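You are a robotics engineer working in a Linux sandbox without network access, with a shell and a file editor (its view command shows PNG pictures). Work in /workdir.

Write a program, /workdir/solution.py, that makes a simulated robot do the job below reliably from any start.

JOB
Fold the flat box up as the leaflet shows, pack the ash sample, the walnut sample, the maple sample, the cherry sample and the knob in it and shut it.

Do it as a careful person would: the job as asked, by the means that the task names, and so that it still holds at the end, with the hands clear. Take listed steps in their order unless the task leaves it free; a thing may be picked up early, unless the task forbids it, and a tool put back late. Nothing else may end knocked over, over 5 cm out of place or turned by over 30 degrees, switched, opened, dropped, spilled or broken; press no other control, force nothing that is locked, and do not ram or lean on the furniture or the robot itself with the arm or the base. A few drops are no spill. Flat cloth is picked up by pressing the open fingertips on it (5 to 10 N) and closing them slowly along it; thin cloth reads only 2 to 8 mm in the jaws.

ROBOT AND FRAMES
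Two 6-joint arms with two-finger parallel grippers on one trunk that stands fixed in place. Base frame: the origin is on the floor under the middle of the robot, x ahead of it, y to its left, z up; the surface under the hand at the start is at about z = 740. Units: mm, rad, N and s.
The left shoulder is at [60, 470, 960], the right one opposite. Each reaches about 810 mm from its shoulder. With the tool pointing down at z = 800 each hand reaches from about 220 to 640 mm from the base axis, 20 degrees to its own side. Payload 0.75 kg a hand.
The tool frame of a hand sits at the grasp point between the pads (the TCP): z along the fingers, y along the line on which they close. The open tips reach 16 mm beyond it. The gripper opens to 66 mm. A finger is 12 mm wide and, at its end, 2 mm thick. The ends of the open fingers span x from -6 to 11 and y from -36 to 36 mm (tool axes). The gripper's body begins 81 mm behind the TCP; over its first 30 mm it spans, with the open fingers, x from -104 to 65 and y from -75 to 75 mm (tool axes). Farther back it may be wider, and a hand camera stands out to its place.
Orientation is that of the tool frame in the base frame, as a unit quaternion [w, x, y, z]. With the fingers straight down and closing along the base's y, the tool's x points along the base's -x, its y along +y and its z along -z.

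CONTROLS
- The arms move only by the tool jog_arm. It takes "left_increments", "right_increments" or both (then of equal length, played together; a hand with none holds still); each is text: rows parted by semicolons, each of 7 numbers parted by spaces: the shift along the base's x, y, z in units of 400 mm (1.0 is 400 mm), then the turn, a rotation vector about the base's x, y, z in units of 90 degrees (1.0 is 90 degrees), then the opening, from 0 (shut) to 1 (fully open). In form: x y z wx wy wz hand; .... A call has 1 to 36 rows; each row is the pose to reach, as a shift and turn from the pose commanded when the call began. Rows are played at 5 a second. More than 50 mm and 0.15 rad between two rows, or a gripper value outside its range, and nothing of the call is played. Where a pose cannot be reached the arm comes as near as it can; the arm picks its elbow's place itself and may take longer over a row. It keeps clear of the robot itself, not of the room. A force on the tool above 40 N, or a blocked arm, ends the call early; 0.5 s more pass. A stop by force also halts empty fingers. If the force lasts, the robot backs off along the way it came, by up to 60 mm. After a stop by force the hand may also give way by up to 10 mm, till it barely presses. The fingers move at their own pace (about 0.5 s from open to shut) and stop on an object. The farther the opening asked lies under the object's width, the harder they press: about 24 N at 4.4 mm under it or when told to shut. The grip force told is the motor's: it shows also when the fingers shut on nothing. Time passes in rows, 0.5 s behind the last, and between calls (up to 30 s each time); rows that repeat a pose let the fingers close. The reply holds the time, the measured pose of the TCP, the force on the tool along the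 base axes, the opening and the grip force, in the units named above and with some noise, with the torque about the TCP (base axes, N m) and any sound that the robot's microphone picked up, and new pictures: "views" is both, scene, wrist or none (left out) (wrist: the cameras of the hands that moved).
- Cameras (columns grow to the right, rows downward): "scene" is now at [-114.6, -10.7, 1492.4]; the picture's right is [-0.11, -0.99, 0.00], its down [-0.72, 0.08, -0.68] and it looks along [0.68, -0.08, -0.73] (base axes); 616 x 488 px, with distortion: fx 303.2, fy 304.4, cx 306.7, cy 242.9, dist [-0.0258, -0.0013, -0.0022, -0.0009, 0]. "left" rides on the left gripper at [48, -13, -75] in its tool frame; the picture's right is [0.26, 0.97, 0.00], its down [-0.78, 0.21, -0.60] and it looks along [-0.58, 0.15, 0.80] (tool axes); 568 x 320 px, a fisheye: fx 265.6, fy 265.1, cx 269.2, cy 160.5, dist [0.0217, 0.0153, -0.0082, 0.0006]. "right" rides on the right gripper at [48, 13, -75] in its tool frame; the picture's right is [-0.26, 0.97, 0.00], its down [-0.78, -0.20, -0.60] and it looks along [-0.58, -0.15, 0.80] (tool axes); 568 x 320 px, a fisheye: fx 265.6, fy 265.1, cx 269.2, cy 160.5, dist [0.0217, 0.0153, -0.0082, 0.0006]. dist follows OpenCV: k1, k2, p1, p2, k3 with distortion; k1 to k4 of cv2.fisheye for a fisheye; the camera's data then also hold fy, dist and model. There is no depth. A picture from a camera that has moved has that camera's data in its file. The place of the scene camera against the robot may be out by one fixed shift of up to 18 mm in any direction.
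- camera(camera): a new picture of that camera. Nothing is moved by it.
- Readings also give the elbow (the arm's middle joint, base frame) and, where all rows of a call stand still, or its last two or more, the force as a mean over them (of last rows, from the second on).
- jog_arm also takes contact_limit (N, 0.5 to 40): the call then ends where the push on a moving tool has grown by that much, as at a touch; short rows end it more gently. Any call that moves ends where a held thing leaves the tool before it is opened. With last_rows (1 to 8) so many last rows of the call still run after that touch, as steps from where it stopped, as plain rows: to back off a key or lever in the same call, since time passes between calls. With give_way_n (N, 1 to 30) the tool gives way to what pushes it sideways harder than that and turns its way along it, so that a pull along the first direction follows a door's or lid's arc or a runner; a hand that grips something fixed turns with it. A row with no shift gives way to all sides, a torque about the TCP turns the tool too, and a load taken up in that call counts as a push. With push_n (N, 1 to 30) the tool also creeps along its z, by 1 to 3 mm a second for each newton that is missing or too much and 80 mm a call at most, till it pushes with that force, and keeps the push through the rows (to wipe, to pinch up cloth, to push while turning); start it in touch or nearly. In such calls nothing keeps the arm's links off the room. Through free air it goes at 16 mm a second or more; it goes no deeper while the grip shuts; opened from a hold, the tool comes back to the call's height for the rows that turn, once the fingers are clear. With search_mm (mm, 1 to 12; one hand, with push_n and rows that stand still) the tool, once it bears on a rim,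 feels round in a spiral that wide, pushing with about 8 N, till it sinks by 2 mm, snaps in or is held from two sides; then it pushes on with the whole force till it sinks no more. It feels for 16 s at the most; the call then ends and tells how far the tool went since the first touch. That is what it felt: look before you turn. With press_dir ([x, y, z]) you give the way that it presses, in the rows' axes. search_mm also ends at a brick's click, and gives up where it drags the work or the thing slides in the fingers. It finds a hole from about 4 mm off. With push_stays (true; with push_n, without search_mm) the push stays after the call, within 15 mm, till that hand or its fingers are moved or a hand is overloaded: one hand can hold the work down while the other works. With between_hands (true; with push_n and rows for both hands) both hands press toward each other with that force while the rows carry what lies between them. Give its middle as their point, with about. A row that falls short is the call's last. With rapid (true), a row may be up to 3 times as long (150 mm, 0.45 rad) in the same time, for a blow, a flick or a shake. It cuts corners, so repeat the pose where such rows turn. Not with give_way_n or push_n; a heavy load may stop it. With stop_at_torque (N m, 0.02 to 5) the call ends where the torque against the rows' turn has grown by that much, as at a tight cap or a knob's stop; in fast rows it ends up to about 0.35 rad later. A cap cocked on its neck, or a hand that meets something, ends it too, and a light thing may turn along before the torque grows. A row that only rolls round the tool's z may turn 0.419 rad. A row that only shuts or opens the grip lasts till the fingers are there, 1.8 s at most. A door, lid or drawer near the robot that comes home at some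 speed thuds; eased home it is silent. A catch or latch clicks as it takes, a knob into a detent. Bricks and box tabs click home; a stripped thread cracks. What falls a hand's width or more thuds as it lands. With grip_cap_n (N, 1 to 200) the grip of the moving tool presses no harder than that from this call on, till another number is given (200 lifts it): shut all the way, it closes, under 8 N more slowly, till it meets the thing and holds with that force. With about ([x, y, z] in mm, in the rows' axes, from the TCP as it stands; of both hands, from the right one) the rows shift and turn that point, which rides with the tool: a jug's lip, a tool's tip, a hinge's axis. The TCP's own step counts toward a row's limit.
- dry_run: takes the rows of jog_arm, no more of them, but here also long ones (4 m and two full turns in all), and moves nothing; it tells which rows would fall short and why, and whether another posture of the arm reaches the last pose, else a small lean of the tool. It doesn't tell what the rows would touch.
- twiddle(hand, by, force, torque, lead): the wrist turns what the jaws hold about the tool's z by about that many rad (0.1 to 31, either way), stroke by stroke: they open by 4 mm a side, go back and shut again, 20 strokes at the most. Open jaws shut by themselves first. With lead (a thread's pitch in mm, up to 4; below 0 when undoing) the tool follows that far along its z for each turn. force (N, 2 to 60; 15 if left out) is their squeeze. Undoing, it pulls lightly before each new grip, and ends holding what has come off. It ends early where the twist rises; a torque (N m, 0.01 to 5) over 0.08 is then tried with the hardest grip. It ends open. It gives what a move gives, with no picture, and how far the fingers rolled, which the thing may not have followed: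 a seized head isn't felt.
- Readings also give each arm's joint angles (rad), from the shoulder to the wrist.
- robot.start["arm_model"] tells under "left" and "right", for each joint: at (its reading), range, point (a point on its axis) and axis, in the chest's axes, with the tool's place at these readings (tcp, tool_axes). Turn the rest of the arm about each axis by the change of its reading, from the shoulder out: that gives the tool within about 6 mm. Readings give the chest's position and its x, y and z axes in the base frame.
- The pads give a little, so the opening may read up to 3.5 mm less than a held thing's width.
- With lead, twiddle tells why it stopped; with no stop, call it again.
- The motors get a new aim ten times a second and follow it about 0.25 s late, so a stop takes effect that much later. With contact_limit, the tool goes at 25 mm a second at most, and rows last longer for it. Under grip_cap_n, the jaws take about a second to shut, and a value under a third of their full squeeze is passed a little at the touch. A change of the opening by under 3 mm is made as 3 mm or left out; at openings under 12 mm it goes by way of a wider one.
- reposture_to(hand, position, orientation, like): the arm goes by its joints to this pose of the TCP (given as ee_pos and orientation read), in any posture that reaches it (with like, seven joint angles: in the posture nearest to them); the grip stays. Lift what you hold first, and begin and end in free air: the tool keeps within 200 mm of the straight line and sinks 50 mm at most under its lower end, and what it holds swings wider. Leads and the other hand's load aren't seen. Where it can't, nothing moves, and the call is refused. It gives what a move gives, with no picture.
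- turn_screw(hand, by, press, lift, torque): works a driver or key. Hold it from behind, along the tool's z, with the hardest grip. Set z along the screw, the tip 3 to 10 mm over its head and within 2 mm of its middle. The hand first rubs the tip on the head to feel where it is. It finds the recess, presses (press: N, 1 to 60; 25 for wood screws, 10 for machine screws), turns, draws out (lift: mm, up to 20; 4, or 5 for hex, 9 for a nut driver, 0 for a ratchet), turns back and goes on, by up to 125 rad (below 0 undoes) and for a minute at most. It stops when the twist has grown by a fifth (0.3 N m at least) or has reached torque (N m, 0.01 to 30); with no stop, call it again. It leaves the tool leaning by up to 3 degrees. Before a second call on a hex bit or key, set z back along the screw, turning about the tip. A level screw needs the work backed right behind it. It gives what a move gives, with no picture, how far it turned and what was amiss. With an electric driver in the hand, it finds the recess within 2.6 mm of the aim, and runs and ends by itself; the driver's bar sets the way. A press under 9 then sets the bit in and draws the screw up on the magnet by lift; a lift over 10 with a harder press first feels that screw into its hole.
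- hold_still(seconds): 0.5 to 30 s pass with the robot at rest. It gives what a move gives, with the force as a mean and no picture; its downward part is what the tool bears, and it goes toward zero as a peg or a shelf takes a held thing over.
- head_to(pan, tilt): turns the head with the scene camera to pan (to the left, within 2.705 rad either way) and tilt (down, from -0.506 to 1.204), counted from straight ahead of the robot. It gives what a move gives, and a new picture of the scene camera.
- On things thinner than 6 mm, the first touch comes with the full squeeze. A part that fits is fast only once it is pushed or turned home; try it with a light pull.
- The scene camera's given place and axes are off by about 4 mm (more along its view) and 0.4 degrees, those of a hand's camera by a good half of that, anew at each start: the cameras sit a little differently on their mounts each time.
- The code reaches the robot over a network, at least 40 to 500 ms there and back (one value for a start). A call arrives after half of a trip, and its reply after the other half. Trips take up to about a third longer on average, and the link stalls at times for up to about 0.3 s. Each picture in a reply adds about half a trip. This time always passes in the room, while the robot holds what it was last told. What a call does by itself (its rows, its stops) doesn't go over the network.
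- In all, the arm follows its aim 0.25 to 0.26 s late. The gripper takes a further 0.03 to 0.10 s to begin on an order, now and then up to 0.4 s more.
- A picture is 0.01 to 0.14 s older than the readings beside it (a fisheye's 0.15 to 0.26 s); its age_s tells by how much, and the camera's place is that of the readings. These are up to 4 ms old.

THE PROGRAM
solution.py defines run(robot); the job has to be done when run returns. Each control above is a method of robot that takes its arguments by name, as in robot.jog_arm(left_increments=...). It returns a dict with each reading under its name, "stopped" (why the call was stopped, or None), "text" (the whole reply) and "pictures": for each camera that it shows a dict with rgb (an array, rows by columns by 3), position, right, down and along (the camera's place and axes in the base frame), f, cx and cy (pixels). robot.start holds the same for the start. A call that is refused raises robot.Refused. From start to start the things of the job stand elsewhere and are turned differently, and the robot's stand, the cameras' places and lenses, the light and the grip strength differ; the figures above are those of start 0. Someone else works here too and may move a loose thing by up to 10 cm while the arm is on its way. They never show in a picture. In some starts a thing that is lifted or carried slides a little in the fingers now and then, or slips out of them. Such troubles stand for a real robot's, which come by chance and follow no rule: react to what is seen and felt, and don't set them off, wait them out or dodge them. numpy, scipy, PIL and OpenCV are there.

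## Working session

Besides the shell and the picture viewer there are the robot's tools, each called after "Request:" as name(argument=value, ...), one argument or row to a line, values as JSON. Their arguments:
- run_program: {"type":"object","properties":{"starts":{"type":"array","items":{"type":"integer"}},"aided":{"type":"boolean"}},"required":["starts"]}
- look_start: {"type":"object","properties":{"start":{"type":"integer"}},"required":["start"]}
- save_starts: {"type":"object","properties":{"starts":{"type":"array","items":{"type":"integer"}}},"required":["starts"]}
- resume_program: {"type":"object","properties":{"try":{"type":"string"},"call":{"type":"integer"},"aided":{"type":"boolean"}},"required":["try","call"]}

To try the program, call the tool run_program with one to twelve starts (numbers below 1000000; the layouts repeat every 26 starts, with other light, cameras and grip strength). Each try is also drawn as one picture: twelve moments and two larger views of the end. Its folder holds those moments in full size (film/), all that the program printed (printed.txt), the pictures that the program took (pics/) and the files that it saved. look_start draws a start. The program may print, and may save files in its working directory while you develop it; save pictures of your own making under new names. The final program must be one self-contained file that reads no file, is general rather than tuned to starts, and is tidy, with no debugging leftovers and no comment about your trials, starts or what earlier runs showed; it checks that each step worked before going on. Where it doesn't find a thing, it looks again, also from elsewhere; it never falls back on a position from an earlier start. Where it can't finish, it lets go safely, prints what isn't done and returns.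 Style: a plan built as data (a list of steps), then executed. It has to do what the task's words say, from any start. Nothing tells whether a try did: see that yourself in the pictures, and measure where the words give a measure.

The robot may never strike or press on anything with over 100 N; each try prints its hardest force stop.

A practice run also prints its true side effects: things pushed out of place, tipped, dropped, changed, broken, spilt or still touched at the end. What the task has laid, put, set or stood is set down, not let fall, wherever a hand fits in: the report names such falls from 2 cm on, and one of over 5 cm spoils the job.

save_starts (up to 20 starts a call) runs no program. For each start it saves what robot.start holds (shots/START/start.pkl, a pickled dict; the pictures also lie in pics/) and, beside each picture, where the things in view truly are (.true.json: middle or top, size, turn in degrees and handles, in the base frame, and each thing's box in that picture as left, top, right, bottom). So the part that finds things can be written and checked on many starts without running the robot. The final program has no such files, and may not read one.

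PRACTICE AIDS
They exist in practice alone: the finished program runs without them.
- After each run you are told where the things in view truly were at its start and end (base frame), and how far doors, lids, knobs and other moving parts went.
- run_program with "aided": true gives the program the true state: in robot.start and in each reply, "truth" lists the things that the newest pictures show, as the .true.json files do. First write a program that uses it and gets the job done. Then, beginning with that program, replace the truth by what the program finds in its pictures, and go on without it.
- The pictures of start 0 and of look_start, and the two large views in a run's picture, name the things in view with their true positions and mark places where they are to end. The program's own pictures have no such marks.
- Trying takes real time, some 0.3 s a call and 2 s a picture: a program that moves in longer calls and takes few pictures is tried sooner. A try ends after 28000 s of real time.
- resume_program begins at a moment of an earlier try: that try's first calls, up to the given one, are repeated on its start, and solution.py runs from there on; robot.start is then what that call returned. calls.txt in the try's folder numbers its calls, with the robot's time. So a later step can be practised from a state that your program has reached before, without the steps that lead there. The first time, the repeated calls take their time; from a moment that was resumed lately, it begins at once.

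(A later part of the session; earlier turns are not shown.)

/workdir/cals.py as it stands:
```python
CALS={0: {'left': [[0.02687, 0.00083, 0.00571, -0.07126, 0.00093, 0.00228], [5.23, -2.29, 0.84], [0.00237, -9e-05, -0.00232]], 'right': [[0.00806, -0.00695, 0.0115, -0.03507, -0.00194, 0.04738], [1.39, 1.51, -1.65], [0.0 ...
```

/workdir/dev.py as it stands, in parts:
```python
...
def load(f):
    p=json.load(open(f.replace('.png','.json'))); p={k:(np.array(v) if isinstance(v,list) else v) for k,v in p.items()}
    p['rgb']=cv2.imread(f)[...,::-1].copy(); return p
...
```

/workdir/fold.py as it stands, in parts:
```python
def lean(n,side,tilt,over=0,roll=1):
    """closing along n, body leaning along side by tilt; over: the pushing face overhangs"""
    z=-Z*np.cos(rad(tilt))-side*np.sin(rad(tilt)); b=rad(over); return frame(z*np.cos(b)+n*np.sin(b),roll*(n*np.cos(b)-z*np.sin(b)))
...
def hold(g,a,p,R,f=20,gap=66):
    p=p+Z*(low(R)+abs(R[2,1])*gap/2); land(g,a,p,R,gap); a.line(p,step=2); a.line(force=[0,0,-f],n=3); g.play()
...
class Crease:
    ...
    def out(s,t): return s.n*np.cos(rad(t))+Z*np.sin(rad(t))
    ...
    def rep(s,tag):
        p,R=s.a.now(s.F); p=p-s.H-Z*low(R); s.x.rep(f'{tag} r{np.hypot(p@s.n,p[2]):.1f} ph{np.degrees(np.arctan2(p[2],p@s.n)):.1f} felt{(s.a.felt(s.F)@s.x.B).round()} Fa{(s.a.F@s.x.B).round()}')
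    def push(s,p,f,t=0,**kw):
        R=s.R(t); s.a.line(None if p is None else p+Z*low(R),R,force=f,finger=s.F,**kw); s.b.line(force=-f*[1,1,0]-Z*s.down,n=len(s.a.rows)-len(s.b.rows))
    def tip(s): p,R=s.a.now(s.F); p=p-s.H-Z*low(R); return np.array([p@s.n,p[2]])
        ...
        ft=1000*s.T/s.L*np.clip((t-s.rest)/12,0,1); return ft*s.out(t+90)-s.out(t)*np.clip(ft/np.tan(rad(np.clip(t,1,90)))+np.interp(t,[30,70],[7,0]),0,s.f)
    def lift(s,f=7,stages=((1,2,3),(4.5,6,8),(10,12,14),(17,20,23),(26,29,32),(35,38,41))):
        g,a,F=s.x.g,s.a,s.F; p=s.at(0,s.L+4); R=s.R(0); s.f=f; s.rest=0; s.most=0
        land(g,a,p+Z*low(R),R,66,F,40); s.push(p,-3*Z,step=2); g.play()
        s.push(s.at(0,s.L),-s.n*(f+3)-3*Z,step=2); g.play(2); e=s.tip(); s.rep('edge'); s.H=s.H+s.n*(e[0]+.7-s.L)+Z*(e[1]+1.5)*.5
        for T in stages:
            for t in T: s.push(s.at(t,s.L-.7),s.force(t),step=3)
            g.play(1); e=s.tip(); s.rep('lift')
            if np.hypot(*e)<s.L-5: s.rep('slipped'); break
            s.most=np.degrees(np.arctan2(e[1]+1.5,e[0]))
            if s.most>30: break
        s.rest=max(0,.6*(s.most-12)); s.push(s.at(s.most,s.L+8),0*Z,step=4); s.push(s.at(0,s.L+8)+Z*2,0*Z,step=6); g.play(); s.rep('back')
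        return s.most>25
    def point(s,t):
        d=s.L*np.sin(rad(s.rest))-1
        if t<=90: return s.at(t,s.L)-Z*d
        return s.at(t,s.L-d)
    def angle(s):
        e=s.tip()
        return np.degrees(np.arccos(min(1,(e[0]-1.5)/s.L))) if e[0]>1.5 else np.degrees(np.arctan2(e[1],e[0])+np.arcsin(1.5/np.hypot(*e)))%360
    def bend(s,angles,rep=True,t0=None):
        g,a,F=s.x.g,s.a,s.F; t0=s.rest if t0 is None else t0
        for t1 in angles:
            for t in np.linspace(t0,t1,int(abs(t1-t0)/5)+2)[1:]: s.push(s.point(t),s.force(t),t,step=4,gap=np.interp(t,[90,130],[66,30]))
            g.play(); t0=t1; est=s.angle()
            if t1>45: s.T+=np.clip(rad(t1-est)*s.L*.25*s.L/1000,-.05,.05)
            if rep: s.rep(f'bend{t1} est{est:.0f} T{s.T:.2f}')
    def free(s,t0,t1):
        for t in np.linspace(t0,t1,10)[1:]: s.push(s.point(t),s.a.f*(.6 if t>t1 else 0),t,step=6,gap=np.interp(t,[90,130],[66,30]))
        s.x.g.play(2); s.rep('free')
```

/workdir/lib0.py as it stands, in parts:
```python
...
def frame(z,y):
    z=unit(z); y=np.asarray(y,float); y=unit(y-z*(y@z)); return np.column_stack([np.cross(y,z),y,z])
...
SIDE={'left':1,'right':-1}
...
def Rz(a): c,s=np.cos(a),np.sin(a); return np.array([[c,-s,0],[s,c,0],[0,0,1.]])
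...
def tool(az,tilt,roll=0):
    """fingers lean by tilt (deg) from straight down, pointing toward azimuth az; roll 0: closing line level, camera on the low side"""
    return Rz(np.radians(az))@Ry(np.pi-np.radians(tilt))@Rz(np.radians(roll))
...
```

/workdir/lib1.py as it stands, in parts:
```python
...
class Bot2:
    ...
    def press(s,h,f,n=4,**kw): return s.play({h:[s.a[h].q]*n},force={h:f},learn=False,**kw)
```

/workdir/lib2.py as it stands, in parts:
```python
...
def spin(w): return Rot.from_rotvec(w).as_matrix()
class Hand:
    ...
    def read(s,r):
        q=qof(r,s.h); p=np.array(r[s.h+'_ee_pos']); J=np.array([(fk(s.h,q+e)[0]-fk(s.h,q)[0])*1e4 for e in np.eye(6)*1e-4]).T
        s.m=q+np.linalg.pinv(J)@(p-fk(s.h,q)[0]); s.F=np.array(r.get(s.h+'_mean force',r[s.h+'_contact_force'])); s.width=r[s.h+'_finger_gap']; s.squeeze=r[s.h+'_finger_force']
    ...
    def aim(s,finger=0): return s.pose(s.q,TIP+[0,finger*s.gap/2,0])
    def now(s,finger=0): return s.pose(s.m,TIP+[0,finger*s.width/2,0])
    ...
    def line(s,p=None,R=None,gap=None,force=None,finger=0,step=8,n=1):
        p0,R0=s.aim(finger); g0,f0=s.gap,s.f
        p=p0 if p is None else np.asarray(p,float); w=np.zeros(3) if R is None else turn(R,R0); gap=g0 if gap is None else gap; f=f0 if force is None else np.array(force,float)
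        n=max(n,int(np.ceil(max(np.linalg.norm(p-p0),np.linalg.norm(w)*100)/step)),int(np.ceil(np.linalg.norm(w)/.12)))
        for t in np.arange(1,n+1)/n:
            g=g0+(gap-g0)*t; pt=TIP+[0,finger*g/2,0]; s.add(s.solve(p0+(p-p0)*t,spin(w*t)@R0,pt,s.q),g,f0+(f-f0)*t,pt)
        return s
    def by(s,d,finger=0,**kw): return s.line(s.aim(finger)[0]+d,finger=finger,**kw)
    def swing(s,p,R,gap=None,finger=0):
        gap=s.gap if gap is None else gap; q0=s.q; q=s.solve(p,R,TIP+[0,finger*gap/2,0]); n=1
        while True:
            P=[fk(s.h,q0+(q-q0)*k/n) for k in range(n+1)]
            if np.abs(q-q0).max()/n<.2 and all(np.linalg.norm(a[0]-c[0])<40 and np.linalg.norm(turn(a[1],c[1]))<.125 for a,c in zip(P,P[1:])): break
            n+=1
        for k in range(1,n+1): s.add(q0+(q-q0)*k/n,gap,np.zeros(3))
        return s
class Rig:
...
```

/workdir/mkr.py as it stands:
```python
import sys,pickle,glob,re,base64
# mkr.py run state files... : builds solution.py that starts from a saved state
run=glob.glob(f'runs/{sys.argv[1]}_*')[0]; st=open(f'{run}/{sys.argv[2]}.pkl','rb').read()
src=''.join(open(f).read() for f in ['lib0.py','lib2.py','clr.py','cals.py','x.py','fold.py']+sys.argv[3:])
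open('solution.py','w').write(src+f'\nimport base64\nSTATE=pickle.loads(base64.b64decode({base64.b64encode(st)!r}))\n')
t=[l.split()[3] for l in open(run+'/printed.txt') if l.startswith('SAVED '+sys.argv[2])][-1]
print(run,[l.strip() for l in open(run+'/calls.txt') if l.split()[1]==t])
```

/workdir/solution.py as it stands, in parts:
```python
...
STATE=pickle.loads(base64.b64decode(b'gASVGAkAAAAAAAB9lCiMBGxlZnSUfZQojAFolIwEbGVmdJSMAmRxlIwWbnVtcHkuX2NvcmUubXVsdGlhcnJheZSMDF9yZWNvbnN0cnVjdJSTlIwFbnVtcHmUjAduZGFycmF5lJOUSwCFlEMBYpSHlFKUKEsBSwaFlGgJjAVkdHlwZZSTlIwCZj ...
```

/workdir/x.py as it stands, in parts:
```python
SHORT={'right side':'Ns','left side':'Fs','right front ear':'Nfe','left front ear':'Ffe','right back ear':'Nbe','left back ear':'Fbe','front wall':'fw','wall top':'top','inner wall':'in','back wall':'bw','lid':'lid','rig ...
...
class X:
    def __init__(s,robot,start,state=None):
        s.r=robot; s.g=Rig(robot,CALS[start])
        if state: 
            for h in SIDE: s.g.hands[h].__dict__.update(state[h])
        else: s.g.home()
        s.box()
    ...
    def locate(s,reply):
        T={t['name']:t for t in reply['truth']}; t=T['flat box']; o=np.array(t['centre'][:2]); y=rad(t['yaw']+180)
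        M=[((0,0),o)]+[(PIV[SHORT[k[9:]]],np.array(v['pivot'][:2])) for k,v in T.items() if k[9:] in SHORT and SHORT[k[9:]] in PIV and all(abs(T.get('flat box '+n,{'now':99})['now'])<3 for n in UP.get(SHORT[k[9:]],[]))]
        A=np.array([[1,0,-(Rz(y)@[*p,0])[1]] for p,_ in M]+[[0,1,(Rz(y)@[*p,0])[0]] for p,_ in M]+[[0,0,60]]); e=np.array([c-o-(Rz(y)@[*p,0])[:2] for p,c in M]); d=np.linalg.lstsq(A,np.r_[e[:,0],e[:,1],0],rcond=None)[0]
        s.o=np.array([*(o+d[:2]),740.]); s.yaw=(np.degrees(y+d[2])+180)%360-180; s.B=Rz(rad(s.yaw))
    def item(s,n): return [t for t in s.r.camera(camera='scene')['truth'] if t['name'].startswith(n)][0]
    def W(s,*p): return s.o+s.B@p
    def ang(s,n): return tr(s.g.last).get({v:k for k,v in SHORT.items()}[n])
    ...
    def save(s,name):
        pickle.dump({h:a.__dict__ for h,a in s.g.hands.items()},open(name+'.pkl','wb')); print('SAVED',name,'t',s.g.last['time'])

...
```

```bash
cd /workdir
python3 - <<'E'
import json,glob
for st in (21,5):
  f=glob.glob(f'shots/{st}/pics/*scene*.true.json')[0]; T=json.load(open(f)); T=T if isinstance(T,list) else T.get('things',T)
  for t in T:
    if st==21 or 'flat' not in t['name'] or t['name']=='flat box': print({k:v for k,v in t.items() if k not in('box','pixels')})
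E
cat fine.py | head -70; cat cals.py
```

```text
{'name': 'flat box', 'centre': [431.0, -215.0, 741.0], 'size': [183.0, 183.0, 3.0], 'yaw': -179.0, 'tilt': 0, 'foot_top_z': [740.0, 743.0]}
{'name': 'ash sample', 'centre': [331.0, 35.0, 749.0], 'size': [48.0, 70.0, 18.0], 'yaw': -56.0, 'tilt': 0, 'foot_top_z': [740.0, 758.0]}
{'name': 'flat box inside', 'top': [432.0, -216.0, 743.0], 'size': [156.0, 146.0], 'yaw': -179.0}
{'name': 'walnut sample', 'centre': [426.0, 51.0, 749.0], 'size': [48.0, 70.0, 18.0], 'yaw': -94.0, 'tilt': 0, 'foot_top_z': [740.0, 758.0]}
{'name': 'maple sample', 'centre': [598.0, 55.0, 749.0], 'size': [48.0, 70.0, 18.0], 'yaw': -74.0, 'tilt': 0, 'foot_top_z': [740.0, 758.0]}
{'name': 'cherry sample', 'centre': [415.0, 126.0, 749.0], 'size': [48.0, 70.0, 18.0], 'yaw': -91.0, 'tilt': 0, 'foot_top_z': [740.0, 758.0]}
{'name': 'knob', 'centre': [515.0, 127.0, 754.0], 'size': [34.0, 34.0, 27.0], 'yaw': -86.0, 'tilt': 0, 'foot_top_z': [740.0, 767.0]}
{'name': 'flat box right front ear', 'centre': [313.0, -98.0, 741.0], 'handles': [[317.0, -76.0, 741.0]], 'moves': 'turns', 'axis': [1.0, 0.01, 0.0], 'pivot': [313.0, -128.0, 741.0], 'now': -0.0, 'shut_open': [90.0, 0.0]}
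{'name': 'flat box front wall', 'centre': [430.0, -97.0, 741.0], 'moves': 'turns', 'axis': [1.0, 0.01, 0.0], 'pivot': [430.0, -123.0, 741.0], 'now': -0.0, 'shut_open': [90.0, 0.0]}
{'name': 'flat box wall top', 'centre': [430.0, -68.0, 741.0], 'moves': 'turns', 'axis': [1.0, 0.01, 0.0], 'pivot': [430.0, -72.0, 741.0], 'now': -0.0, 'shut_open': [90.0, 0.0]}
{'name': 'flat box right side', 'centre': [314.0, -216.0, 741.0], 'moves': 'turns', 'axis': [-0.01, 1.0, 0.0], 'pivot': [340.0, -216.0, 741.0], 'now': 0.0, 'shut_open': [90.0, 0.0]}
{'name': 'flat box inner wall', 'centre': [429.0, -40.0, 741.0], 'handles': [[429.0, -23.0, 741.0]], 'moves': 'turns', 'axis': [1.0, 0.01, 0.0], 'pivot': [430.0, -65.0, 741.0], 'now': -0.0, 'shut_open': [90.0, 0.0]}
{'name': 'flat box left front ear', 'centre': [547.0, -96.0, 741.0], 'handles': [[537.0, -73.0, 741.0]], 'moves': 'turns', 'axis': [1.0, 0.01, 0.0], 'pivot': [548.0, -125.0, 741.0], 'now': -0.0, 'shut_open': [90.0, 0.0]}
{'name': 'flat box right back ear', 'centre': [316.0, -333.0, 741.0], 'handles': [[320.0, -355.0, 741.0]], 'moves': 'turns', 'axis': [-1.0, -0.01, 0.0], 'pivot': [315.0, -304.0, 741.0], 'now': 0.0, 'shut_open': [90.0, 0.0]}
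{'name': 'flat box left side', 'centre': [549.0, -213.0, 741.0], 'moves': 'turns', 'axis': [0.01, -1.0, 0.0], 'pivot': [523.0, -214.0, 741.0], 'now': 0.0, 'shut_open': [90.0, 0.0]}
{'name': 'flat box back wall', 'centre': [433.0, -332.0, 741.0], 'moves': 'turns', 'axis': [-1.0, -0.01, 0.0], 'pivot': [433.0, -306.0, 741.0], 'now': -0.0, 'shut_open': [90.0, 0.0]}
{'name': 'flat box', 'centre': [391.0, -219.0, 741.0], 'size': [183.0, 183.0, 3.0], 'yaw': 151.0, 'tilt': 0, 'foot_top_z': [740.0, 743.0]}
{'name': 'ash sample', 'centre': [309.0, 2.0, 749.0], 'size': [48.0, 70.0, 18.0], 'yaw': -69.0, 'tilt': 0, 'foot_top_z': [740.0, 758.0]}
{'name': 'walnut sample', 'centre': [409.0, 50.0, 749.0], 'size': [48.0, 70.0, 18.0], 'yaw': -97.0, 'tilt': 0, 'foot_top_z': [740.0, 758.0]}
{'name': 'maple sample', 'centre': [551.0, -8.0, 749.0], 'size': [48.0, 70.0, 18.0], 'yaw': -126.0, 'tilt': 0, 'foot_top_z': [740.0, 758.0]}
{'name': 'cherry sample', 'centre': [414.0, 144.0, 749.0], 'size': [48.0, 70.0, 18.0], 'yaw': -70.0, 'tilt': 0, 'foot_top_z': [740.0, 758.0]}
{'name': 'knob', 'centre': [558.0, 159.0, 754.0], 'size': [34.0, 34.0, 27.0], 'yaw': -91.0, 'tilt': 0, 'foot_top_z': [740.0, 767.0]}
from outl import *
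import outl
H=np.array([(0,199),(33,199),(33,202),(67,202),(67,199),(88.5,199),(88.5,146),(95.5,147),(131,147),(139.5,128),(139.5,88.5),(142.5,88.5),(142.5,-88.5),(139.5,-88.5),(139.5,-128),(131,-147),(95.5,-147),(91,-150),(104,-158),(118,-174),(127,-200),(127,-295),(88,-314),(81,-317),(73,-358),(0,-358)],float)
def samples(poly,step=4):
    out=[]
    for i in range(len(poly)):
        a,b=poly[i],poly[(i+1)%len(poly)]; L=np.linalg.norm(b-a)
        if L<9: continue
        for t in np.arange(3,L-2.9,step)/L: out.append((i,t))
    return np.array([o[0] for o in out]),np.array([o[1] for o in out])
def pts(poly,I,T):
    a,b=poly[I],poly[(I+1)%len(poly)]; d=(b-a)/np.linalg.norm(b-a,axis=1)[:,None]
    return a+(b-a)*T[:,None],np.c_[-d[:,1],d[:,0]]
def measure(pic,o,B,poly,I,T,L):
    P,N=pts(poly,I,T); c=(pic['position']-o)@B
    z=np.where(((c[:2]-P)*N).sum(1)>0,0.,3.)
    W=o+np.c_[P,z]@B.T; uv=project(pic,W); tg=project(pic,W+np.c_[N[:,1],-N[:,0],0*z]@B.T)-uv; nn=project(pic,W+np.c_[N,0*z]@B.T)-uv
    n=np.c_[tg[:,1],-tg[:,0]]; n/=np.linalg.norm(n,axis=1)[:,None]; n*=np.sign((n*nn).sum(1))[:,None]
    s=np.arange(-L-4,L+4.01,.5); X=uv[:,None]+n[:,None]*s[None,:,None]
    f=cv2.GaussianBlur(pic['rgb'].astype(np.float32),(0,0),.7)
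    pr=cv2.remap(f,X[...,0].astype(np.float32),X[...,1].astype(np.float32),cv2.INTER_LINEAR)
    bl=pr[...,2]**1.5; g=bl[:,9:-7]-bl[:,7:-9]; k=g.argmax(1); k=np.clip(k,1,g.shape[1]-2); r=np.arange(len(k))
    d=(g[r,k-1]-g[r,k+1])/(2*(g[r,k-1]-2*g[r,k]+g[r,k+1])-1e-9); off=s[k+8]+.5*np.clip(d,-1,1)
    i_,o_=pr[r,k+1],pr[r,k+15]; ch=lambda a:(a[:,0]-a[:,2])/(a[:,0]+a[:,2]+1); top=np.percentile(f.mean(2),85)
    ok=(ch(i_)-ch(o_)>.08)&(o_.mean(1)>.5*top)&(i_[:,0]>.4*top)&(o_[:,2]>1.15*i_[:,2])&(np.abs(off)<L-.5)&(pr.min((1,2))>0)
    return ok,z,uv+n*off[:,None],n
def fit(pic,tcp,x,o,B,poly,I,T,Ls=(6,3,3)):
    for L in Ls:
        ok,z,m,n=measure(moved(pic,x,tcp),o,B,poly,I,T,L); W=(o+np.c_[pts(poly,I,T)[0],z]@B.T)[ok]
        f=lambda x:np.r_[((project(moved(pic,x,tcp),W)-m[ok])*n[ok]).sum(1),x[:3]/.3,x[3:]/40]
        res=least_squares(f,x,loss='cauchy',f_scale=.6,x_scale=[.01]*3+[2]*3); x=res.x
    return x,(ok,z,m,n),res
if __name__=='__main__':
    X=pickle.load(open('/tmp/coarse.pkl','rb')); I,T=samples(full(H)); obs=[]
    for s in (0,21,3):
        st,data=pickle.load(open(f'runs/005_start{s}/cal.pkl','rb')); o,B=boxframe(st)
        for h in SIDE:
            med=np.median([x for x,d in zip(X[s],data) if d[0]==h],0)
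            for (hh,r0,r,cmd,q),x in zip(data,X[s]):
                if hh==h: obs.append(dict(s=s,h=h,pic=r['pictures'][h],tcp=np.array(r0[h+'_ee_pos']),x=x if np.abs(x-med)[3:].max()<10 else med,o=o,B=B,r0=r0,cmd=cmd))
    H0=H.copy()
    for it in range(5):
        for a in obs:
            a['x'],a['m'],res=fit(a['pic'],a['tcp'],a['x'],a['o'],a['B'],full(H),I,T,(6,4,3) if it==0 else (3,)); a['rms']=np.median(np.abs(res.fun[:-6])); a['J']=res.jac; a['p']=moved(a['pic'],a['x'],a['tcp'])
        good=[a for a in obs if a['m'][0].sum()>80 and a['rms']<.4]
        def f(d):
            P=pts(full(H0+d.reshape(-1,2)),I,T)[0]
            return np.concatenate([((project(a['p'],(a['o']+np.c_[P,a['m'][1]]@a['B'].T)[a['m'][0]])-a['m'][2][a['m'][0]])*a['m'][3][a['m'][0]]).sum(1) for a in good]+[d*.5])
        H=H0+least_squares(f,(H-H0).ravel(),loss='cauchy',f_scale=.6,max_nfev=5).x.reshape(-1,2)
        print(len(good),np.median([a['rms'] for a in obs]))
    print(H.round(1).tolist()); pickle.dump((H,obs),open('/tmp/fine.pkl','wb'))
    im=mosaic([(a['p'],a['o'],a['B']) for a in good if a['h']=='right' and a['s']==0]); cv2.polylines(im,[np.round((np.c_[-full(H)[:,1]+215,-full(H)[:,0]+155])/.4*16).astype(np.int32)],True,(0,0,255),1,shift=4)
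    cv2.imwrite('/tmp/a.png',grid(im,(-215,375),(-155,155),.4,50)[...,::-1])
CALS={0: {'left': [[0.02687, 0.00083, 0.00571, -0.07126, 0.00093, 0.00228], [5.23, -2.29, 0.84], [0.00237, -9e-05, -0.00232]], 'right': [[0.00806, -0.00695, 0.0115, -0.03507, -0.00194, 0.04738], [1.39, 1.51, -1.65], [0.00309, -0.0023, -0.00416]]}, 21: {'left': [[-0.00139, -0.00071, 0.00178, -0.01687, -0.00266, -0.03946], [-4.6, -4.28, 0.42], [0.00148, 0.0025, 0.00022]], 'right': [[-0.00812, -0.00763, -0.00115, 0.04726, -0.02201, 0.04306], [-3.9, -6.51, -3.12], [0.00909, 0.00739, -0.00569]]}, 3: {'left': [[0.00026, 0.00256, 0.00331, -0.00162, 0.00535, -0.04143], [1.67, -1.08, 1.64], [0.00148, -0.00459, 0.00235]], 'right': [[-0.00496, -0.00452, 0.0035, 0.0242, -0.03943, -0.03208], [-7.0, -3.38, -0.5], [0.00275, -0.00396, 0.00195]]}}
```

```bash
cd /workdir && cat > boxm.py <<'E'
def _both(half): return half+[(-u,v) for u,v in half[::-1]]
def _panels():
    P={'base':(None,None,None,_both([(91.5,91.5),(91.5,-91.5)])),
       'fw':('base',(0,91.5),(0,1),_both([(90,142.5),(90,91.5)])),
       'top':('fw',(0,142.5),(0,1),_both([(89,150),(89,142.5)])),
       'in':('top',(0,150),(0,1),_both([(33,198.5),(33,201.5),(67,201.5),(67,198.5),(86.1,198.5),(88.5,150)])),
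       'bw':('base',(0,-91.5),(0,-1),_both([(90,-91.5),(90,-142.8)])),
       'lid':('bw',(0,-142.8),(0,-1),_both([(87,-142.8),(87,-316)])),
       'flap':('lid',(0,-316),(0,-1),_both([(81.5,-316),(70,-357.8)]))}
    for n,s in (('N',-1),('F',1)):
        P[n+'s']=('base',(91.5*s,0),(s,0),[(91.5*s,88.3),(142.5*s,88.3),(142.5*s,-88.3),(91.5*s,-88.3)])
        for e,t in (('fe',1),('be',-1)): P[n+e]=(n+'s',(118*s,88.3*t),(0,t),[(u*s,v*t) for u,v in [(95.5,88.3),(95.5,147.8),(130.4,147.8),(140.5,127.5),(140.5,88.3)]])
        P[n+'w']=('lid',(87*s,-230),(s,0),[(u*s,v) for u,v in [(87,-147.2),(104.4,-157.3),(116.6,-172.1),(129.3,-196.2),(129.3,-292.2),(87,-314.5)]])
    return P
PANELS=_panels()
def placements(o,yaw,ang):
    """each panel's map from flat coordinates (u, v, height over mid-card) to the base frame"""
    T={}
    for n,(par,h,d,_) in PANELS.items():
        if par is None: T[n]=(Rz(rad(yaw)),np.array([o[0],o[1],o[2]+1.5])); continue
        R,t=T[par]; Q=spin(np.cross([*d,0],Z)*rad(ang.get(n,0))); h=np.array([*h,0.]); T[n]=(R@Q,t+R@(h-Q@h))
    return T
def to_card(P,T,n):
    R,t=T[n]; L=(P-t)@R; poly=np.array(PANELS[n][3],float); a=poly; d=np.roll(poly,-1,0)-a; e=L[:,None,:2]-a
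    k=np.clip((e*d).sum(2)/(d*d).sum(1),0,1); side=np.linalg.norm(e-k[...,None]*d,axis=2).min(1)
    cr=((a[:,1]>L[:,1:2])!=(a[:,1]+d[:,1]>L[:,1:2]))&(e[...,0]<d[:,0]*e[...,1]/np.where(d[:,1]==0,1e-9,d[:,1]))
    return np.hypot(np.where(cr.sum(1)%2,0,side),np.maximum(np.abs(L[:,2])-1.5,0))
E
cat > dry.py <<'E'
import sys,pickle
G={'__name__':'dry'}; exec(open('solution.py').read(),G); np=G['np']; X,Rig=G['X'],G['Rig']
o=eval(sys.argv[1]) if len(sys.argv)>1 else (428,41); ANG=eval('dict(%s)'%sys.argv[2]) if len(sys.argv)>2 else {}; XS=[]; seen={}
class R:
    start=pickle.load(open('shots/21/start.pkl','rb'))
    def __getattr__(s,n): return lambda **k:s.start
def say(key,val,txt):
    if key not in seen or val<seen[key][0]: seen[key]=(val,txt)
def play(s,hold=1,learn=False,**kw):
    H=[a for a in s.hands.values() if a.rows]; n=max(len(a.rows) for a in H)
    at=lambda a,k:a.rows[min(k,len(a.rows)-1)] if a.rows else (0,0,a.gap,a.q)
    c=min(G['clearance'](s.left,s.right,at(s.left,k)[3],at(s.right,k)[3],at(s.left,k)[2],at(s.right,k)[2]) for k in range(n)); f=sys._getframe(1); where=[]
    while f.f_code.co_name!='<module>': where.append(f.f_code.co_name+(':%d'%(f.f_lineno-f.f_code.co_firstlineno) if f.f_code.co_name=='run' else '')); f=f.f_back
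    where='<'.join(where)
    if c<22: say(where+' clearance',c,round(c))
    x=XS[0]; T=G['placements'](x.o,x.yaw,x.A)
    for a in H:
        Q=np.array([r[3] for r in a.rows]); C=[G['cloud'](a,r[3],r[2])[0] for r in a.rows[::2]+a.rows[-1:]]; nh=len(G['HULL']); B=np.vstack([c[-nh:] for c in C]); Fi=np.vstack([c[16:-nh] for c in C]); z=B[:,2].min()-740
        if z<15: say(where+' low body '+a.h,z,round(z))
        d=np.maximum(B[:,0]-220,B[:,2]-833).min()
        if d<10: say(where+' plate '+a.h,d,round(d))
        for p in T:
            if np.abs(T[p][0][2,2])<.98 and p not in x.touch:
                for nm,P,lim in (('body',B,10),('finger',Fi,5)):
                    d=G['to_card'](P,T,p).min()
                    if d<lim: say(f'{where} {a.h} {nm} near {p}',d,round(d))
        if len(Q)>1 and np.abs(np.diff(Q,axis=0)).max()>.25: say(where+' jump '+a.h,0,np.abs(np.diff(Q,axis=0)).max(0).round(2).tolist())
        if Q[:,2].min()<.45 or np.abs(Q[:,4]).min()<.2 or Q[:,1].max()>1.17 or np.abs(Q[:,[3,5]]).max()>2.95: say(where+' near limit '+a.h,-Q[:,1].max(),(Q.min(0).round(2).tolist(),Q.max(0).round(2).tolist()))
        a.rows=[]; a.m=a.q.copy(); a.width=a.gap
    return s.last
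Rig.play=play; Rig.home=lambda s:None
def box(s):
    if not hasattr(s,'o'): s.o=np.array([*o,740.]); s.yaw=0; s.B=np.eye(3); XS.append(s); s.A.update(ANG)
X.box=box; X.ang=lambda s,n:s.A.get(n,0); G["Crease"].rep=lambda *a:None; X.rep=lambda *a,**k:None; X.save=lambda *a:None; X.locate=lambda *a:None
def bring(x,a,o,yaw=0,f=20):
    p,Rm=a.aim(); T=G['Rz'](np.radians(yaw-x.yaw)); a.line(np.r_[o,740]+T@(p-x.o),T@Rm,step=10); x.o=np.r_[o,740.]; x.yaw=yaw; x.B=T@x.B; A=x.A; x.A={}; x.g.play(); x.A=A
G['bring']=bring
try: G['run'](R()); print('dry ok')
except ValueError as e:
    import traceback; print('FAIL',e,[(f.name,f.line[:70]) for f in traceback.extract_tb(e.__traceback__)[1:-2]])
for k,v in seen.items(): print(k,v[1])
E
sed -i "s/'clr.py','cals.py'/'clr.py','boxm.py','cals.py'/" mkr.py
python3 - <<'E'
s=open('x.py').read()
s=s.replace("s.r=robot; s.g=Rig(robot,CALS[start])","s.r=robot; s.g=Rig(robot,CALS[start]); s.A={}; s.touch=()")
s=s.replace("        s.o=np.array([*(o+d[:2]),740.])","        s.A.update({SHORT[k[9:]]:v['now'] for k,v in T.items() if k[9:] in SHORT})\n        s.o=np.array([*(o+d[:2]),740.])")
open('x.py','w').write(s)
E
cat > mk.sh <<'E'
#!/bin/sh
cat lib0.py lib2.py clr.py boxm.py cals.py x.py fold.py "$@" > solution.py
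E
head -12 runs/026_start21/printed.txt
```

```text
edge r50.3 ph-2.1 felt[10.  1. -3.] Fa[-20.   0.   8.] box [437, -56, 741] -179  
lift r50.6 ph-0.1 felt[7. 1. 1.] Fa[-13.   1.  -3.] box [437, -56, 741] -179  Ns=2
lift r50.6 ph0.5 felt[ 7. -1.  7.] Fa[-11.   2.  -4.] box [437, -56, 741] -179  Ns=3
lift r50.4 ph6.9 felt[ 7. -1.  6.] Fa[-13.   3.  -4.] box [437, -56, 741] -179  Ns=9
lift r50.4 ph14.1 felt[ 7. -1.  6.] Fa[-14.   3.  -5.] box [437, -56, 741] -179  Ns=16
lift r50.2 ph23.6 felt[ 8. -0.  4.] Fa[-14.   1.  -2.] box [437, -56, 741] -179  Ns=26
lift r49.8 ph36.1 felt[ 8.  1. -0.] Fa[-14.  -1.   1.] box [437, -56, 741] -179  Ns=38
back r53.8 ph1.9 felt[-1.  1. -2.] Fa[ 0. -0.  1.] box [437, -56, 741] -179  Ns=14
bend16.295186434980543 est25 T0.18 r47.8 ph-0.8 felt[ 8.  3. -3.] Fa[-16.  -3.   5.] box [437, -56, 741] -179  Ns=14
bend25 est28 T0.18 r46.8 ph6.9 felt[ 9.  3. -1.] Fa[-13.  -1.   0.] box [437, -56, 741] -179  Ns=21
bend35 est36 T0.18 r44.9 ph16.8 felt[ 9.  3. -1.] Fa[-16.  -3.   3.] box [437, -56, 741] -179  Ns=30
bend45 est41 T0.18 r43.9 ph24.5 felt[ 9.  3. -1.] Fa[-15.  -2.   3.] box [437, -56, 741] -179  Ns=37
```

```bash
cd /workdir && cat >> fold.py <<'E'
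def unhold(g,a,up=90):
    a.line(np.r_[a.now()[0][:2],a.aim()[0][2]],force=[0,0,0],n=2); a.by(Z*up,step=15); g.play()
def away(g,a):
    a.swing((330,300*SIDE[a.h],900),tool(0,0),66); g.play(learn=True)
def side(x,s,l0,roll,most=155):
    g=x.g; r,l=g.right,g.left; U,V=x.B[:,0],x.B[:,1]; n='NF'[s>0]+'s'; x.touch=(n,)
    c=Crease(x,n,(91.5*s,((l.now()[0]-x.o)@V)-15),(s,0),51,r,lambda t:lean(s*U,-V,np.interp(t,[50,90],[l0,30]),-3,roll),l,.15)
    if not c.lift(): raise RuntimeError('lift')
    c.bend([c.rest+1,25,35,45,55,65,78,90,105,120,135],rep=False); c.bend([148,most,most],t0=135); c.free(most,65); x.A[n]=86
    r.by(Z*70,step=15); g.play(); x.touch=()
def ear(x,a,s,t,most=165,tilt=12):
    g=x.g; sd='NF'[s>0]; n=sd+'bf'[t>0]+'e'; th=rad(x.ang(sd+'s')); U,V=x.B[:,0],x.B[:,1]; x.touch=(n,sd+'s')
    up=s*U*np.cos(th)+Z*np.sin(th); out=s*U*np.sin(th)-Z*np.cos(th); al=t*V; C=x.W(91.5*s,88.3*t,1.5)+up*30
    z=-up*np.cos(rad(tilt))-al*np.sin(rad(tilt))
    def at(ph,r,back=0):
        h=rad(ph/2); b=-out*np.cos(h)-al*np.sin(h); R=frame(z,np.cross(z,b)); reach=max(5,9.4+20*(-z@b))
        return C+b*(r*np.sin(h)-1.5*np.cos(h)-reach-back),R,min(66,2*(r*np.cos(h)+1.5*np.sin(h)))
    rr=lambda ph:np.interp(ph,[0,60,110],[32,36,46])
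    p,R,gap=at(-45,34,10); a.swing(p+Z*70,R,gap); g.play(learn=True); a.line(p,step=12); g.play(learn=True); x.rep(n+' down',a)
    for part in ([-35,-20,-10,0,10,20,30,40],range(50,101,10),range(110,141,10),[most-10,most,most]):
        for ph in part: a.line(*at(ph,rr(ph)),step=6)
        g.play(); x.rep(n+f' {ph}',a)
    for ph in range(150,79,-10): a.line(*at(ph,min(rr(ph),40),2),step=8)
    x.A[n]=92; a.by(Z*60,step=12); g.play(); x.rep(n+' free',a); x.touch=()
E
cat > e12.py <<'E'
def run(robot):
    x=X(robot,21,STATE); g=x.g; r=g.right; l=g.left; U,V=x.B[:,0],x.B[:,1]
    side(x,-1,0,-1); away(g,r); unhold(g,l); x.box(); U,V=x.B[:,0],x.B[:,1]
    hold(g,l,x.W(-30,20,3),lean(U,V,35,0,1),gap=40); bring(x,l,(380,-65)); x.save('s3')
    side(x,1,10,1); away(g,r); x.box(); x.save('s4')
    ear(x,r,1,-1); away(g,r); x.box(); ear(x,r,-1,-1); away(g,r); x.box(); x.save('s5')
E
python3 mkr.py 024 s2 e12.py; python3 dry.py 435,-55
```

```text
runs/024_start21 ['74 164.3 s jog_arm']
FAIL right joint limit [ 300.  -141.8  772.4] [ 0.9  0.4  2.   0.1  0.5 -3.1] [('run', ''), ('ear', '')]
bend<side<run:4 clearance 17
free<side<run:4 clearance 18
side<run:4 clearance 14
ear<run:5 plate right 6
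```

```bash
cd /workdir && python3 - <<'E'
s=open('fold.py').read()
s=s.replace("def ear(x,a,s,t,most=165,tilt=12):","def ear(x,a,s,t,roll,most=165,tilt=12):")
s=s.replace("R=frame(z,np.cross(z,b)); reach=max(5,9.4+20*(-z@b))","R=frame(z,roll*np.cross(z,b)); reach=max(5,(9.4 if roll>0 else 14.8)-20*(z@b))")
s=s.replace("np.interp(t,[50,90],[l0,30])","np.interp(t,[50,90],[l0,35])")
open('fold.py','w').write(s)
E
sed -i 's/ear(x,r,1,-1)/ear(x,r,1,-1,1)/; s/ear(x,r,-1,-1)/ear(x,r,-1,-1,-1)/' e12.py; python3 mkr.py 024 s2 e12.py; python3 dry.py 435,-55;  sed -i 's/side(x,1,10,1)/side(x,1,10,-1)/' e12.py; python3 mkr.py 024 s2 e12.py; python3 dry.py 435,-55
```

```text
runs/024_start21 ['74 164.3 s jog_arm']
dry ok
bend<side<run:4 clearance 20
free<side<run:4 clearance 20
side<run:4 clearance 14
ear<run:5 plate right 5
ear<run:5 clearance 1
runs/024_start21 ['74 164.3 s jog_arm']
dry ok
lift<side<run:4 near limit right ([0.71, 1.07, 0.62, 0.11, 1.29, -0.96], [0.73, 1.17, 0.74, 0.11, 1.32, -0.95])
bend<side<run:4 clearance 17
free<side<run:4 clearance 17
side<run:4 clearance 14
ear<run:5 plate right 5
ear<run:5 clearance 1
```

```bash
cd /workdir && cat > e12.py <<'E'
def run(robot):
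    x=X(robot,21,STATE); g=x.g; r=g.right; l=g.left; U,V=x.B[:,0],x.B[:,1]
    side(x,-1,0,-1); x.box(); ear(x,r,-1,-1,-1); away(g,r); unhold(g,l); x.box(); U,V=x.B[:,0],x.B[:,1]
    hold(g,l,x.W(-35,20,3),lean(U,V,35,0,1),gap=40); bring(x,l,(380,-65)); x.save('s3')
    side(x,1,10,1); x.box(); x.save('s4')
    ear(x,r,1,-1,1); away(g,r); x.box(); x.save('s5')
E
sed -i 's/r.by(Z\*70,step=15); g.play(); x.touch=()/r.by(Z*50-V*30,step=15); g.play(); x.touch=()/' fold.py
python3 mkr.py 024 s2 e12.py; python3 dry.py 435,-55
```

```text
runs/024_start21 ['74 164.3 s jog_arm']
dry ok
```

Request:
resume_program(
  try="runs/024_start21",
  call=74,
  aided=true,
)

```text
start 21: the program crashed; ended at 275 s after 60 calls; force stops 0; side effects: sample box is still touched; picture: runs/028_start21/film.png
truly, at the start (base frame, mm): flat box middle [431.0, -215.0, 741.0], turned -179.0 degrees; ash sample middle [331.0, 35.0, 749.0], turned -56.0 degrees; flat box inside top [432.0, -216.0, 743.0], turned -179.0 degrees; walnut sample middle [426.0, 51.0, 749.0], turned -94.0 degrees; maple sample middle [598.0, 55.0, 749.0], turned -74.0 degrees; cherry sample middle [415.0, 126.0, 749.0], turned -91.0 degrees; knob middle [515.0, 127.0, 754.0], turned -86.0 degrees; flat box right front ear middle [313.0, -98.0, 741.0], turned to -0.0 degrees (shut 90.0, open 0.0); flat box front wall middle [430.0, -97.0, 741.0], turned to -0.0 degrees (shut 90.0, open 0.0); flat box wall top middle [430.0, -68.0, 741.0], turned to -0.0 degrees (shut 90.0, open 0.0); flat box right side middle [314.0, -216.0, 741.0], turned to 0.0 degrees (shut 90.0, open 0.0); flat box inner wall middle [429.0, -40.0, 741.0], turned to -0.0 degrees (shut 90.0, open 0.0); flat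 box left front ear middle [547.0, -96.0, 741.0], turned to -0.0 degrees (shut 90.0, open 0.0); flat box right back ear middle [316.0, -333.0, 741.0], turned to 0.0 degrees (shut 90.0, open 0.0); flat box left side middle [549.0, -213.0, 741.0], turned to 0.0 degrees (shut 90.0, open 0.0); flat box back wall middle [433.0, -332.0, 741.0], turned to -0.0 degrees (shut 90.0, open 0.0)
truly, at the end (base frame, mm): flat box middle [381.0, -61.0, 741.0], turned -173.0 degrees; ash sample middle [472.0, 310.0, 749.0], turned -180.0 degrees; flat box inside top [381.0, -62.0, 743.0], turned -173.0 degrees; maple sample middle [607.0, 306.0, 749.0], turned 179.0 degrees; cherry sample middle [333.0, 308.0, 749.0], turned 179.0 degrees; knob middle [404.0, 305.0, 754.0], turned -139.0 degrees; flat box left side middle [497.0, -47.0, 742.0], turned to 0.0 degrees (shut 90.0, open 0.0); flat box right side middle [286.0, -71.0, 767.0], turned to 80.1 degrees (shut 90.0, open 0.0); flat box front wall middle [368.0, 56.0, 742.0], turned to 0.0 degrees (shut 90.0, open 0.0); flat box right front ear middle [264.0, 43.0, 765.0], turned to -17.4 degrees (shut 90.0, open 0.0); flat box right back ear middle [324.0, -157.0, 772.0], turned to 86.8 degrees (shut 90.0, open 0.0); flat box left back ear middle [510.0, -163.0, 742.0], turned to 0.0 degrees (shut 90.0, open 0.0); flat box wall top middle [364.0, 85.0, 742.0], turned to 0.0 degrees (shut 90.0, open 0.0); flat box left front ear middle [484.0, 70.0, 742.0], turned to 0.0 degrees (shut 90.0, open 0.0); flat box back wall middle [394.0, -177.0, 741.0], turned to 0.0 degrees (shut 90.0, open 0.0); flat box inner wall middle [361.0, 113.0, 742.0], turned to -0.0 degrees (shut 90.0, open 0.0)
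truly, parts that move: flat box right front ear turns from 90 (shut) to 0 (open) degrees: -0 at the start, -39.5 to -0 on the way, -17.4 at the end; flat box front wall turns from 90 (shut) to 0 (open) degrees: -0 at the start, -0 to -0 on the way, 0 at the end; flat box wall top turns from 90 (shut) to 0 (open) degrees: -0 at the start, -0 to -0 on the way, 0 at the end; flat box right side turns from 90 (shut) to 0 (open) degrees: 0 at the start, 0 to 149.8 on the way, 80.1 at the end; flat box inner wall turns from 90 (shut) to 0 (open) degrees: -0 at the start, -0 to -0 on the way, -0 at the end; flat box left front ear turns from 90 (shut) to 0 (open) degrees: -0 at the start, -0 to -0 on the way, 0 at the end; flat box right back ear turns from 90 (shut) to 0 (open) degrees: 0 at the start, -39.4 to 164.1 on the way, 86.8 at the end; flat box left side turns from 90 (shut) to 0 (open) degrees: 0 at the start, 0 to 0 on the way, 0 at the end

bend148 est144 T0.14 r41.8 ph142.4 felt[ 5.  7. -9.] Fa[-9. -7. 10.] box [437, -55, 741] -179  Ns=143 Nbe=-16 Nfe=-16
bend155 est150 T0.19 r41.9 ph148.1 felt[  6.   8. -11.] Fa[-11.  -9.  14.] box [437, -55, 741] -179  Ns=148 Nbe=-30 Nfe=-30
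bend155 est152 T0.23 r42.0 ph149.9 felt[  5.   6. -10.] Fa[-7. -5. 10.] box [437, -55, 741] -179  Ns=150 Nbe=-39 Nfe=-40
free r39.3 ph61.7 felt[-0.  2. -1.] Fa[-2. -3.  1.] box [437, -55, 741] -179  Ns=84 Nbe=-17 Nfe=-17
Nbe down r[-131.1  -72.9   27.4] F[ 0. -0.  2.] g61.8/0.1 box [437, -55, 741] -179  Nbe=-17 Ns=84
Nbe 40 r[-99.  -90.4  29.7] F[-3. -2.  1.] g64.8/0.4 box [437, -55, 741] -179  Nbe=26 Ns=89
Nbe 100 r[-81.4 -74.8  32. ] F[-2. -4.  1.] g59.8/0.1 box [438, -55, 741] -179  Nbe=92 Ns=89
Nbe 140 r[-81.9 -60.9  31.9] F[-1. -2.  0.] g34.2/0.5 box [438, -55, 741] -179  Nbe=135 Ns=85 Nfe=-17
Nbe 165 r[-88.6 -55.8  30.5] F[ 2.  1. -0.] g14.0/0.7 box [438, -55, 741] -179  Nbe=164 Ns=86 Nfe=-17
Nbe free r[-86.  -83.1  91.5] F[-1. -0. -3.] g61.2/0.1 box [438, -55, 741] -179  Nbe=87 Ns=80 Nfe=-17
SAVED s3 t 271.1
Traceback (most recent call last):
  File "solution.py", line 380, in run
    side(x,1,10,1); x.box(); x.save('s4')
    ~~~~^^^^^^^^^^
  File "solution.py", line 359, in side
    if not c.lift(): raise RuntimeError('lift')
           ~~~~~~^^
  File "solution.py", line 325, in lift
    land(g,a,p+Z*low(R),R,66,F,40); s.push(p,-3*Z,step=2); g.play()
    ~~~~^^^^^^^^^^^^^^^^^^^^^^^^^^
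  File "solution.py", line 278, in land
    a.swing(p+Z*up,R,gap,finger); g.play(learn=True); a.line(p+Z*12,finger=finger,step=20); g.play(learn=True); a.line(p+Z*4,finger=finger,step=4); g.play(learn=True)
                                                      ~~~~~~^^^^^^^^^^^^^^^^^^^^^^^^^^^^^^
  File "solution.py", line 149, in line
    g=g0+(gap-g0)*t; pt=TIP+[0,finger*g/2,0]; s.add(s.solve(p0+(p-p0)*t,spin(w*t)@R0,pt,s.q),g,f0+(f-f0)*t,pt)
                                                    ~~~~~~~^^^^^^^^^^^^^^^^^^^^^^^^^^^^^^^^^
  File "solution.py", line 138, in solve
    if (q<LO).any() or (q>HI).any(): raise ValueError(f'{s.h} joint limit {p} {q}')
                                     ^^^^^^^^^^^^^^^^^^^^^^^^^^^^^^^^^^^^^^^^^^^^^^
ValueError: right joint limit [526.  -40.9 753.1] [0.7 1.2 0.5 0.1 1.4 2.1]
```

```bash
cd /workdir
python3 - <<'E'
s=open('fold.py').read()
s=s.replace("c.bend([148,most,most],t0=135); c.free(most,65)","c.bend([148,most],t0=135,rep=False); c.press(most); c.free(most,65)").replace("def side(x,s,l0,roll,most=155)","def side(x,s,l0,roll,most=158)")
s=s.replace("    def free(s,t0,t1):","""    def press(s,t):
        for k in range(6):
            if s.angle()>t-1.5: break
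            s.push(s.point(t),s.a.f+s.out(t+90)*np.clip(t-s.angle(),2,5),t,n=3); s.x.g.play(2)
        s.rep(f'pressed {k} est{s.angle():.0f}')
    def free(s,t0,t1):""")
s=s.replace("g.play(1); e=s.tip(); s.rep('lift')","g.play(1); e=s.tip()").replace("if s.most>30: break","if s.most>enough: break").replace("def lift(s,f=7,","def lift(s,f=7,enough=30,").replace("return s.most>25","return s.most>enough-5")
s=s.replace("most=165,tilt=12","most=170,tilt=12").replace("np.interp(ph,[0,60,110],[32,36,46])","np.interp(ph,[0,60,110,150],[32,36,46,52])")
s=s.replace("; x.rep(n+' down',a)","").replace("        g.play(); x.rep(n+f' {ph}',a)\n","        g.play()\n    x.rep(n+f' {ph}',a)\n")
s+='''
def carry(x,a,s,v,o,yaw=0,tilt=20,roll=1):
    g=x.g; U,V=x.B[:,0],x.B[:,1]; x.touch=('NF'[s>0]+'s',); p=x.W(92.5*s,v,25); R=lean(U,V*SIDE[a.h],tilt,0,roll)
    a.swing(p+Z*70,R,40); g.play(learn=True); a.line(p,step=12); a.line(gap=0,n=3); g.play(2); T=Rz(rad(yaw-x.yaw)); q=np.r_[o,740]+T@(p-x.o)
    a.line(q,T@R,step=10); x.o=np.r_[o,740.]; x.yaw=yaw; x.B=T@x.B; g.play(learn=True); a.line(n=2); a.line(gap=30,n=3); a.by(Z*60,step=15); g.play(); x.box(); x.rep('carried',a); x.touch=()
def front(x,a,roll):
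    g=x.g; U,V=x.B[:,0],x.B[:,1]; x.touch=('fw','top','in'); b=g.right
    c=Crease(x,'fw',(0,91.5),(0,1),107,a,lambda t:lean(V,U,0,-3,roll),b,.15)
    if not c.lift(enough=26,stages=((.5,1,1.5),(2,3,4),(5,6.5,8),(10,12,14),(16,18,20),(22,24,26),(28,30,32))): raise RuntimeError('lift')
    c.bend([c.rest+1,20,35,50,65,80,90]); R=c.R(0); F=c.F
    def P(f,m,r,off): return c.H+51*c.out(f)+7.5*c.out(f+m/2)+r*c.out(f+m)-off*c.out(f+m+90)
    for m in range(10,71,10): a.line(P(90,m,35,1.5),finger=F,force=c.out(180+m)*3,step=5)
    g.play(); x.rep('rolled 70',a,finger=F)
    for m in range(60,-1,-20): a.line(P(90,m,35,1.5),finger=F,force=[0,0,0],step=8)
    for f in (80,65,50,35): a.line(P(f,0,35,1.5),finger=F,step=8)
    a.by(Z*70,step=15); g.play(); x.rep('free',a); x.save('s6')
    F=-F; a.line(P(45,10,35,20)+Z*60,finger=F,step=20); a.line(P(45,10,35,20),finger=F,step=15); g.play(learn=True)
    for f in range(50,91,5): a.line(P(f,25,35,7),finger=F,step=5,force=c.out(f+115)*2)
    g.play(); x.rep('up',a,finger=F)
    for part in (range(35,86,10),range(95,136,10),range(140,171,5)):
        for m in part:
            p=P(90,m,35,np.interp(m,[25,90],[4,1.5])); a.line(p,finger=F,step=4,gap=np.clip(93+np.interp(m,[70,110],[15,0])-(p-x.o)@V,0,66),force=-Z*np.interp(m,[25,90,140,170],[1,4,4,0])-V*np.interp(m,[25,90],[3,0]))
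        g.play(); x.rep(f'roll {m}',a,finger=F)
    a.line(x.W(0,88,18),gap=0,n=4,force=[0,0,0]); g.play(3); x.rep('pinch',a)
    a.line(gap=35,n=3); g.play(2); x.rep('open',a); a.by(Z*70,step=15); g.play(); x.rep('up',a); x.touch=()
'''
open('fold.py','w').write(s)
E
cat > e12.py <<'E'
def run(robot):
    x=X(robot,21,STATE); g=x.g; r=g.right; l=g.left; U,V=x.B[:,0],x.B[:,1]
    side(x,-1,0,-1); x.box(); ear(x,r,-1,-1,-1); unhold(g,l); away(g,l); x.box()
    carry(x,r,-1,-10,(378,-72),-4,roll=-1); away(g,r); x.box(); U,V=x.B[:,0],x.B[:,1]
    hold(g,l,x.W(-35,20,3),lean(U,V,35,0,1),gap=40); x.box(); x.save('s3')
    side(x,1,12,1); x.box(); ear(x,r,1,-1,1); unhold(g,l); away(g,l); x.box(); x.save('s4')
    carry(x,r,-1,-10,(420,25),0,roll=-1); U,V=x.B[:,0],x.B[:,1]
    hold(g,r,x.W(0,-35,3),lean(U,-V,35,0,-1),gap=40); x.box()
    ear(x,l,1,1,1); x.box(); ear(x,l,-1,1,-1); x.box(); x.save('s5')
    front(x,l,1); x.save('s7')
E
python3 mkr.py 024 s2 e12.py; python3 dry.py 435,-55
```

```text
runs/024_start21 ['74 164.3 s jog_arm']
FAIL left cannot reach [546.2  99.8 839.1] [('run', ''), ('ear', '')]
carry<run:3 plate right 7
carry<run:6 plate right 7
land<hold<run:7 right finger near Nbe 1
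land<hold<run:7 right finger near Fbe 1
hold<run:7 right finger near Nbe 1
hold<run:7 right finger near Fbe 1
```

```bash
cd /workdir && sed -i 's/p=x.W(92.5\*s,v,25)/p=x.W(92.5*s,v,30)/; s/o,yaw=0,tilt=20,roll=1/o,yaw=0,tilt=15,roll=1/' fold.py && sed -i 's/(420,25),0/(398,40),0/; s/x.W(0,-35,3),lean(U,-V,35,0,-1),gap=40/x.W(0,-20,3),lean(U,-V,30,0,-1),gap=24/; s/carry(x,r,-1,-10,(398/carry(x,r,-1,-25,(398/' e12.py && python3 mkr.py 024 s2 e12.py; python3 dry.py 435,-55
```

```text
runs/024_start21 ['74 164.3 s jog_arm']
dry ok
carry<run:6 right finger near Nbe 2
ear<run:8 clearance 1
ear<run:8 plate left 5
bend<front<run:9 clearance 1
front<run:9 clearance 1
```

```bash
cd /workdir && sed -i 's/x.W(0,-20,3),lean(U,-V,30,0,-1),gap=24/x.W(0,-35,3),lean(U,-V,40,0,HR),gap=0/; s/carry(x,r,-1,-25,(398/carry(x,r,-1,-10,(398/' e12.py && sed -i 's/a.line(P(90,m,35,1.5),finger=F,force=c.out(180+m)\*3,step=5)/a.line(P(90,m,35,1.5),finger=F,force=c.out(180+m)*3,step=5,gap=30)/; s/F=-F; a.line(P(45,10,35,20)+Z\*60,finger=F,step=20)/F=-F; a.line(P(45,10,35,20)+Z*60,finger=F,step=20,gap=66)/; s/c.bend(\[c.rest+1,20,35,50,65,80,90\]); R=c.R(0); F=c.F/c.bend([c.rest+1,20,35,50,65,80,90]); R=c.R(0); F=c.F; a.line(gap=30,finger=F,n=4)/' fold.py; for hr in 1 -1; do sed -i '/^HR=/d' e12.py; echo "HR=$hr" >> e12.py; python3 mkr.py 024 s2 e12.py; python3 dry.py 435,-55; done
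```

```text
runs/024_start21 ['74 164.3 s jog_arm']
dry ok
carry<run:6 right finger near Nbe 2
ear<run:8 plate left 5
runs/024_start21 ['74 164.3 s jog_arm']
dry ok
carry<run:6 right finger near Nbe 2
ear<run:8 plate left 5
ear<run:8 clearance 15
front<run:9 clearance 2
```

```bash
cd /workdir && sed -i '/^HR=/d; s/40,0,HR/40,0,1/; s/(398,40)/(412,42)/' e12.py && sed -i 's/ear(x,r,1,-1,1); unhold/ear(x,r,1,-1,1); r.by(Z*40,step=20); g.play(); unhold/' e12.py && python3 mkr.py 024 s2 e12.py; python3 dry.py 435,-55
```

```text
runs/024_start21 ['74 164.3 s jog_arm']
dry ok
carry<run:6 right finger near Nbe 5
ear<run:8 plate left 7
```

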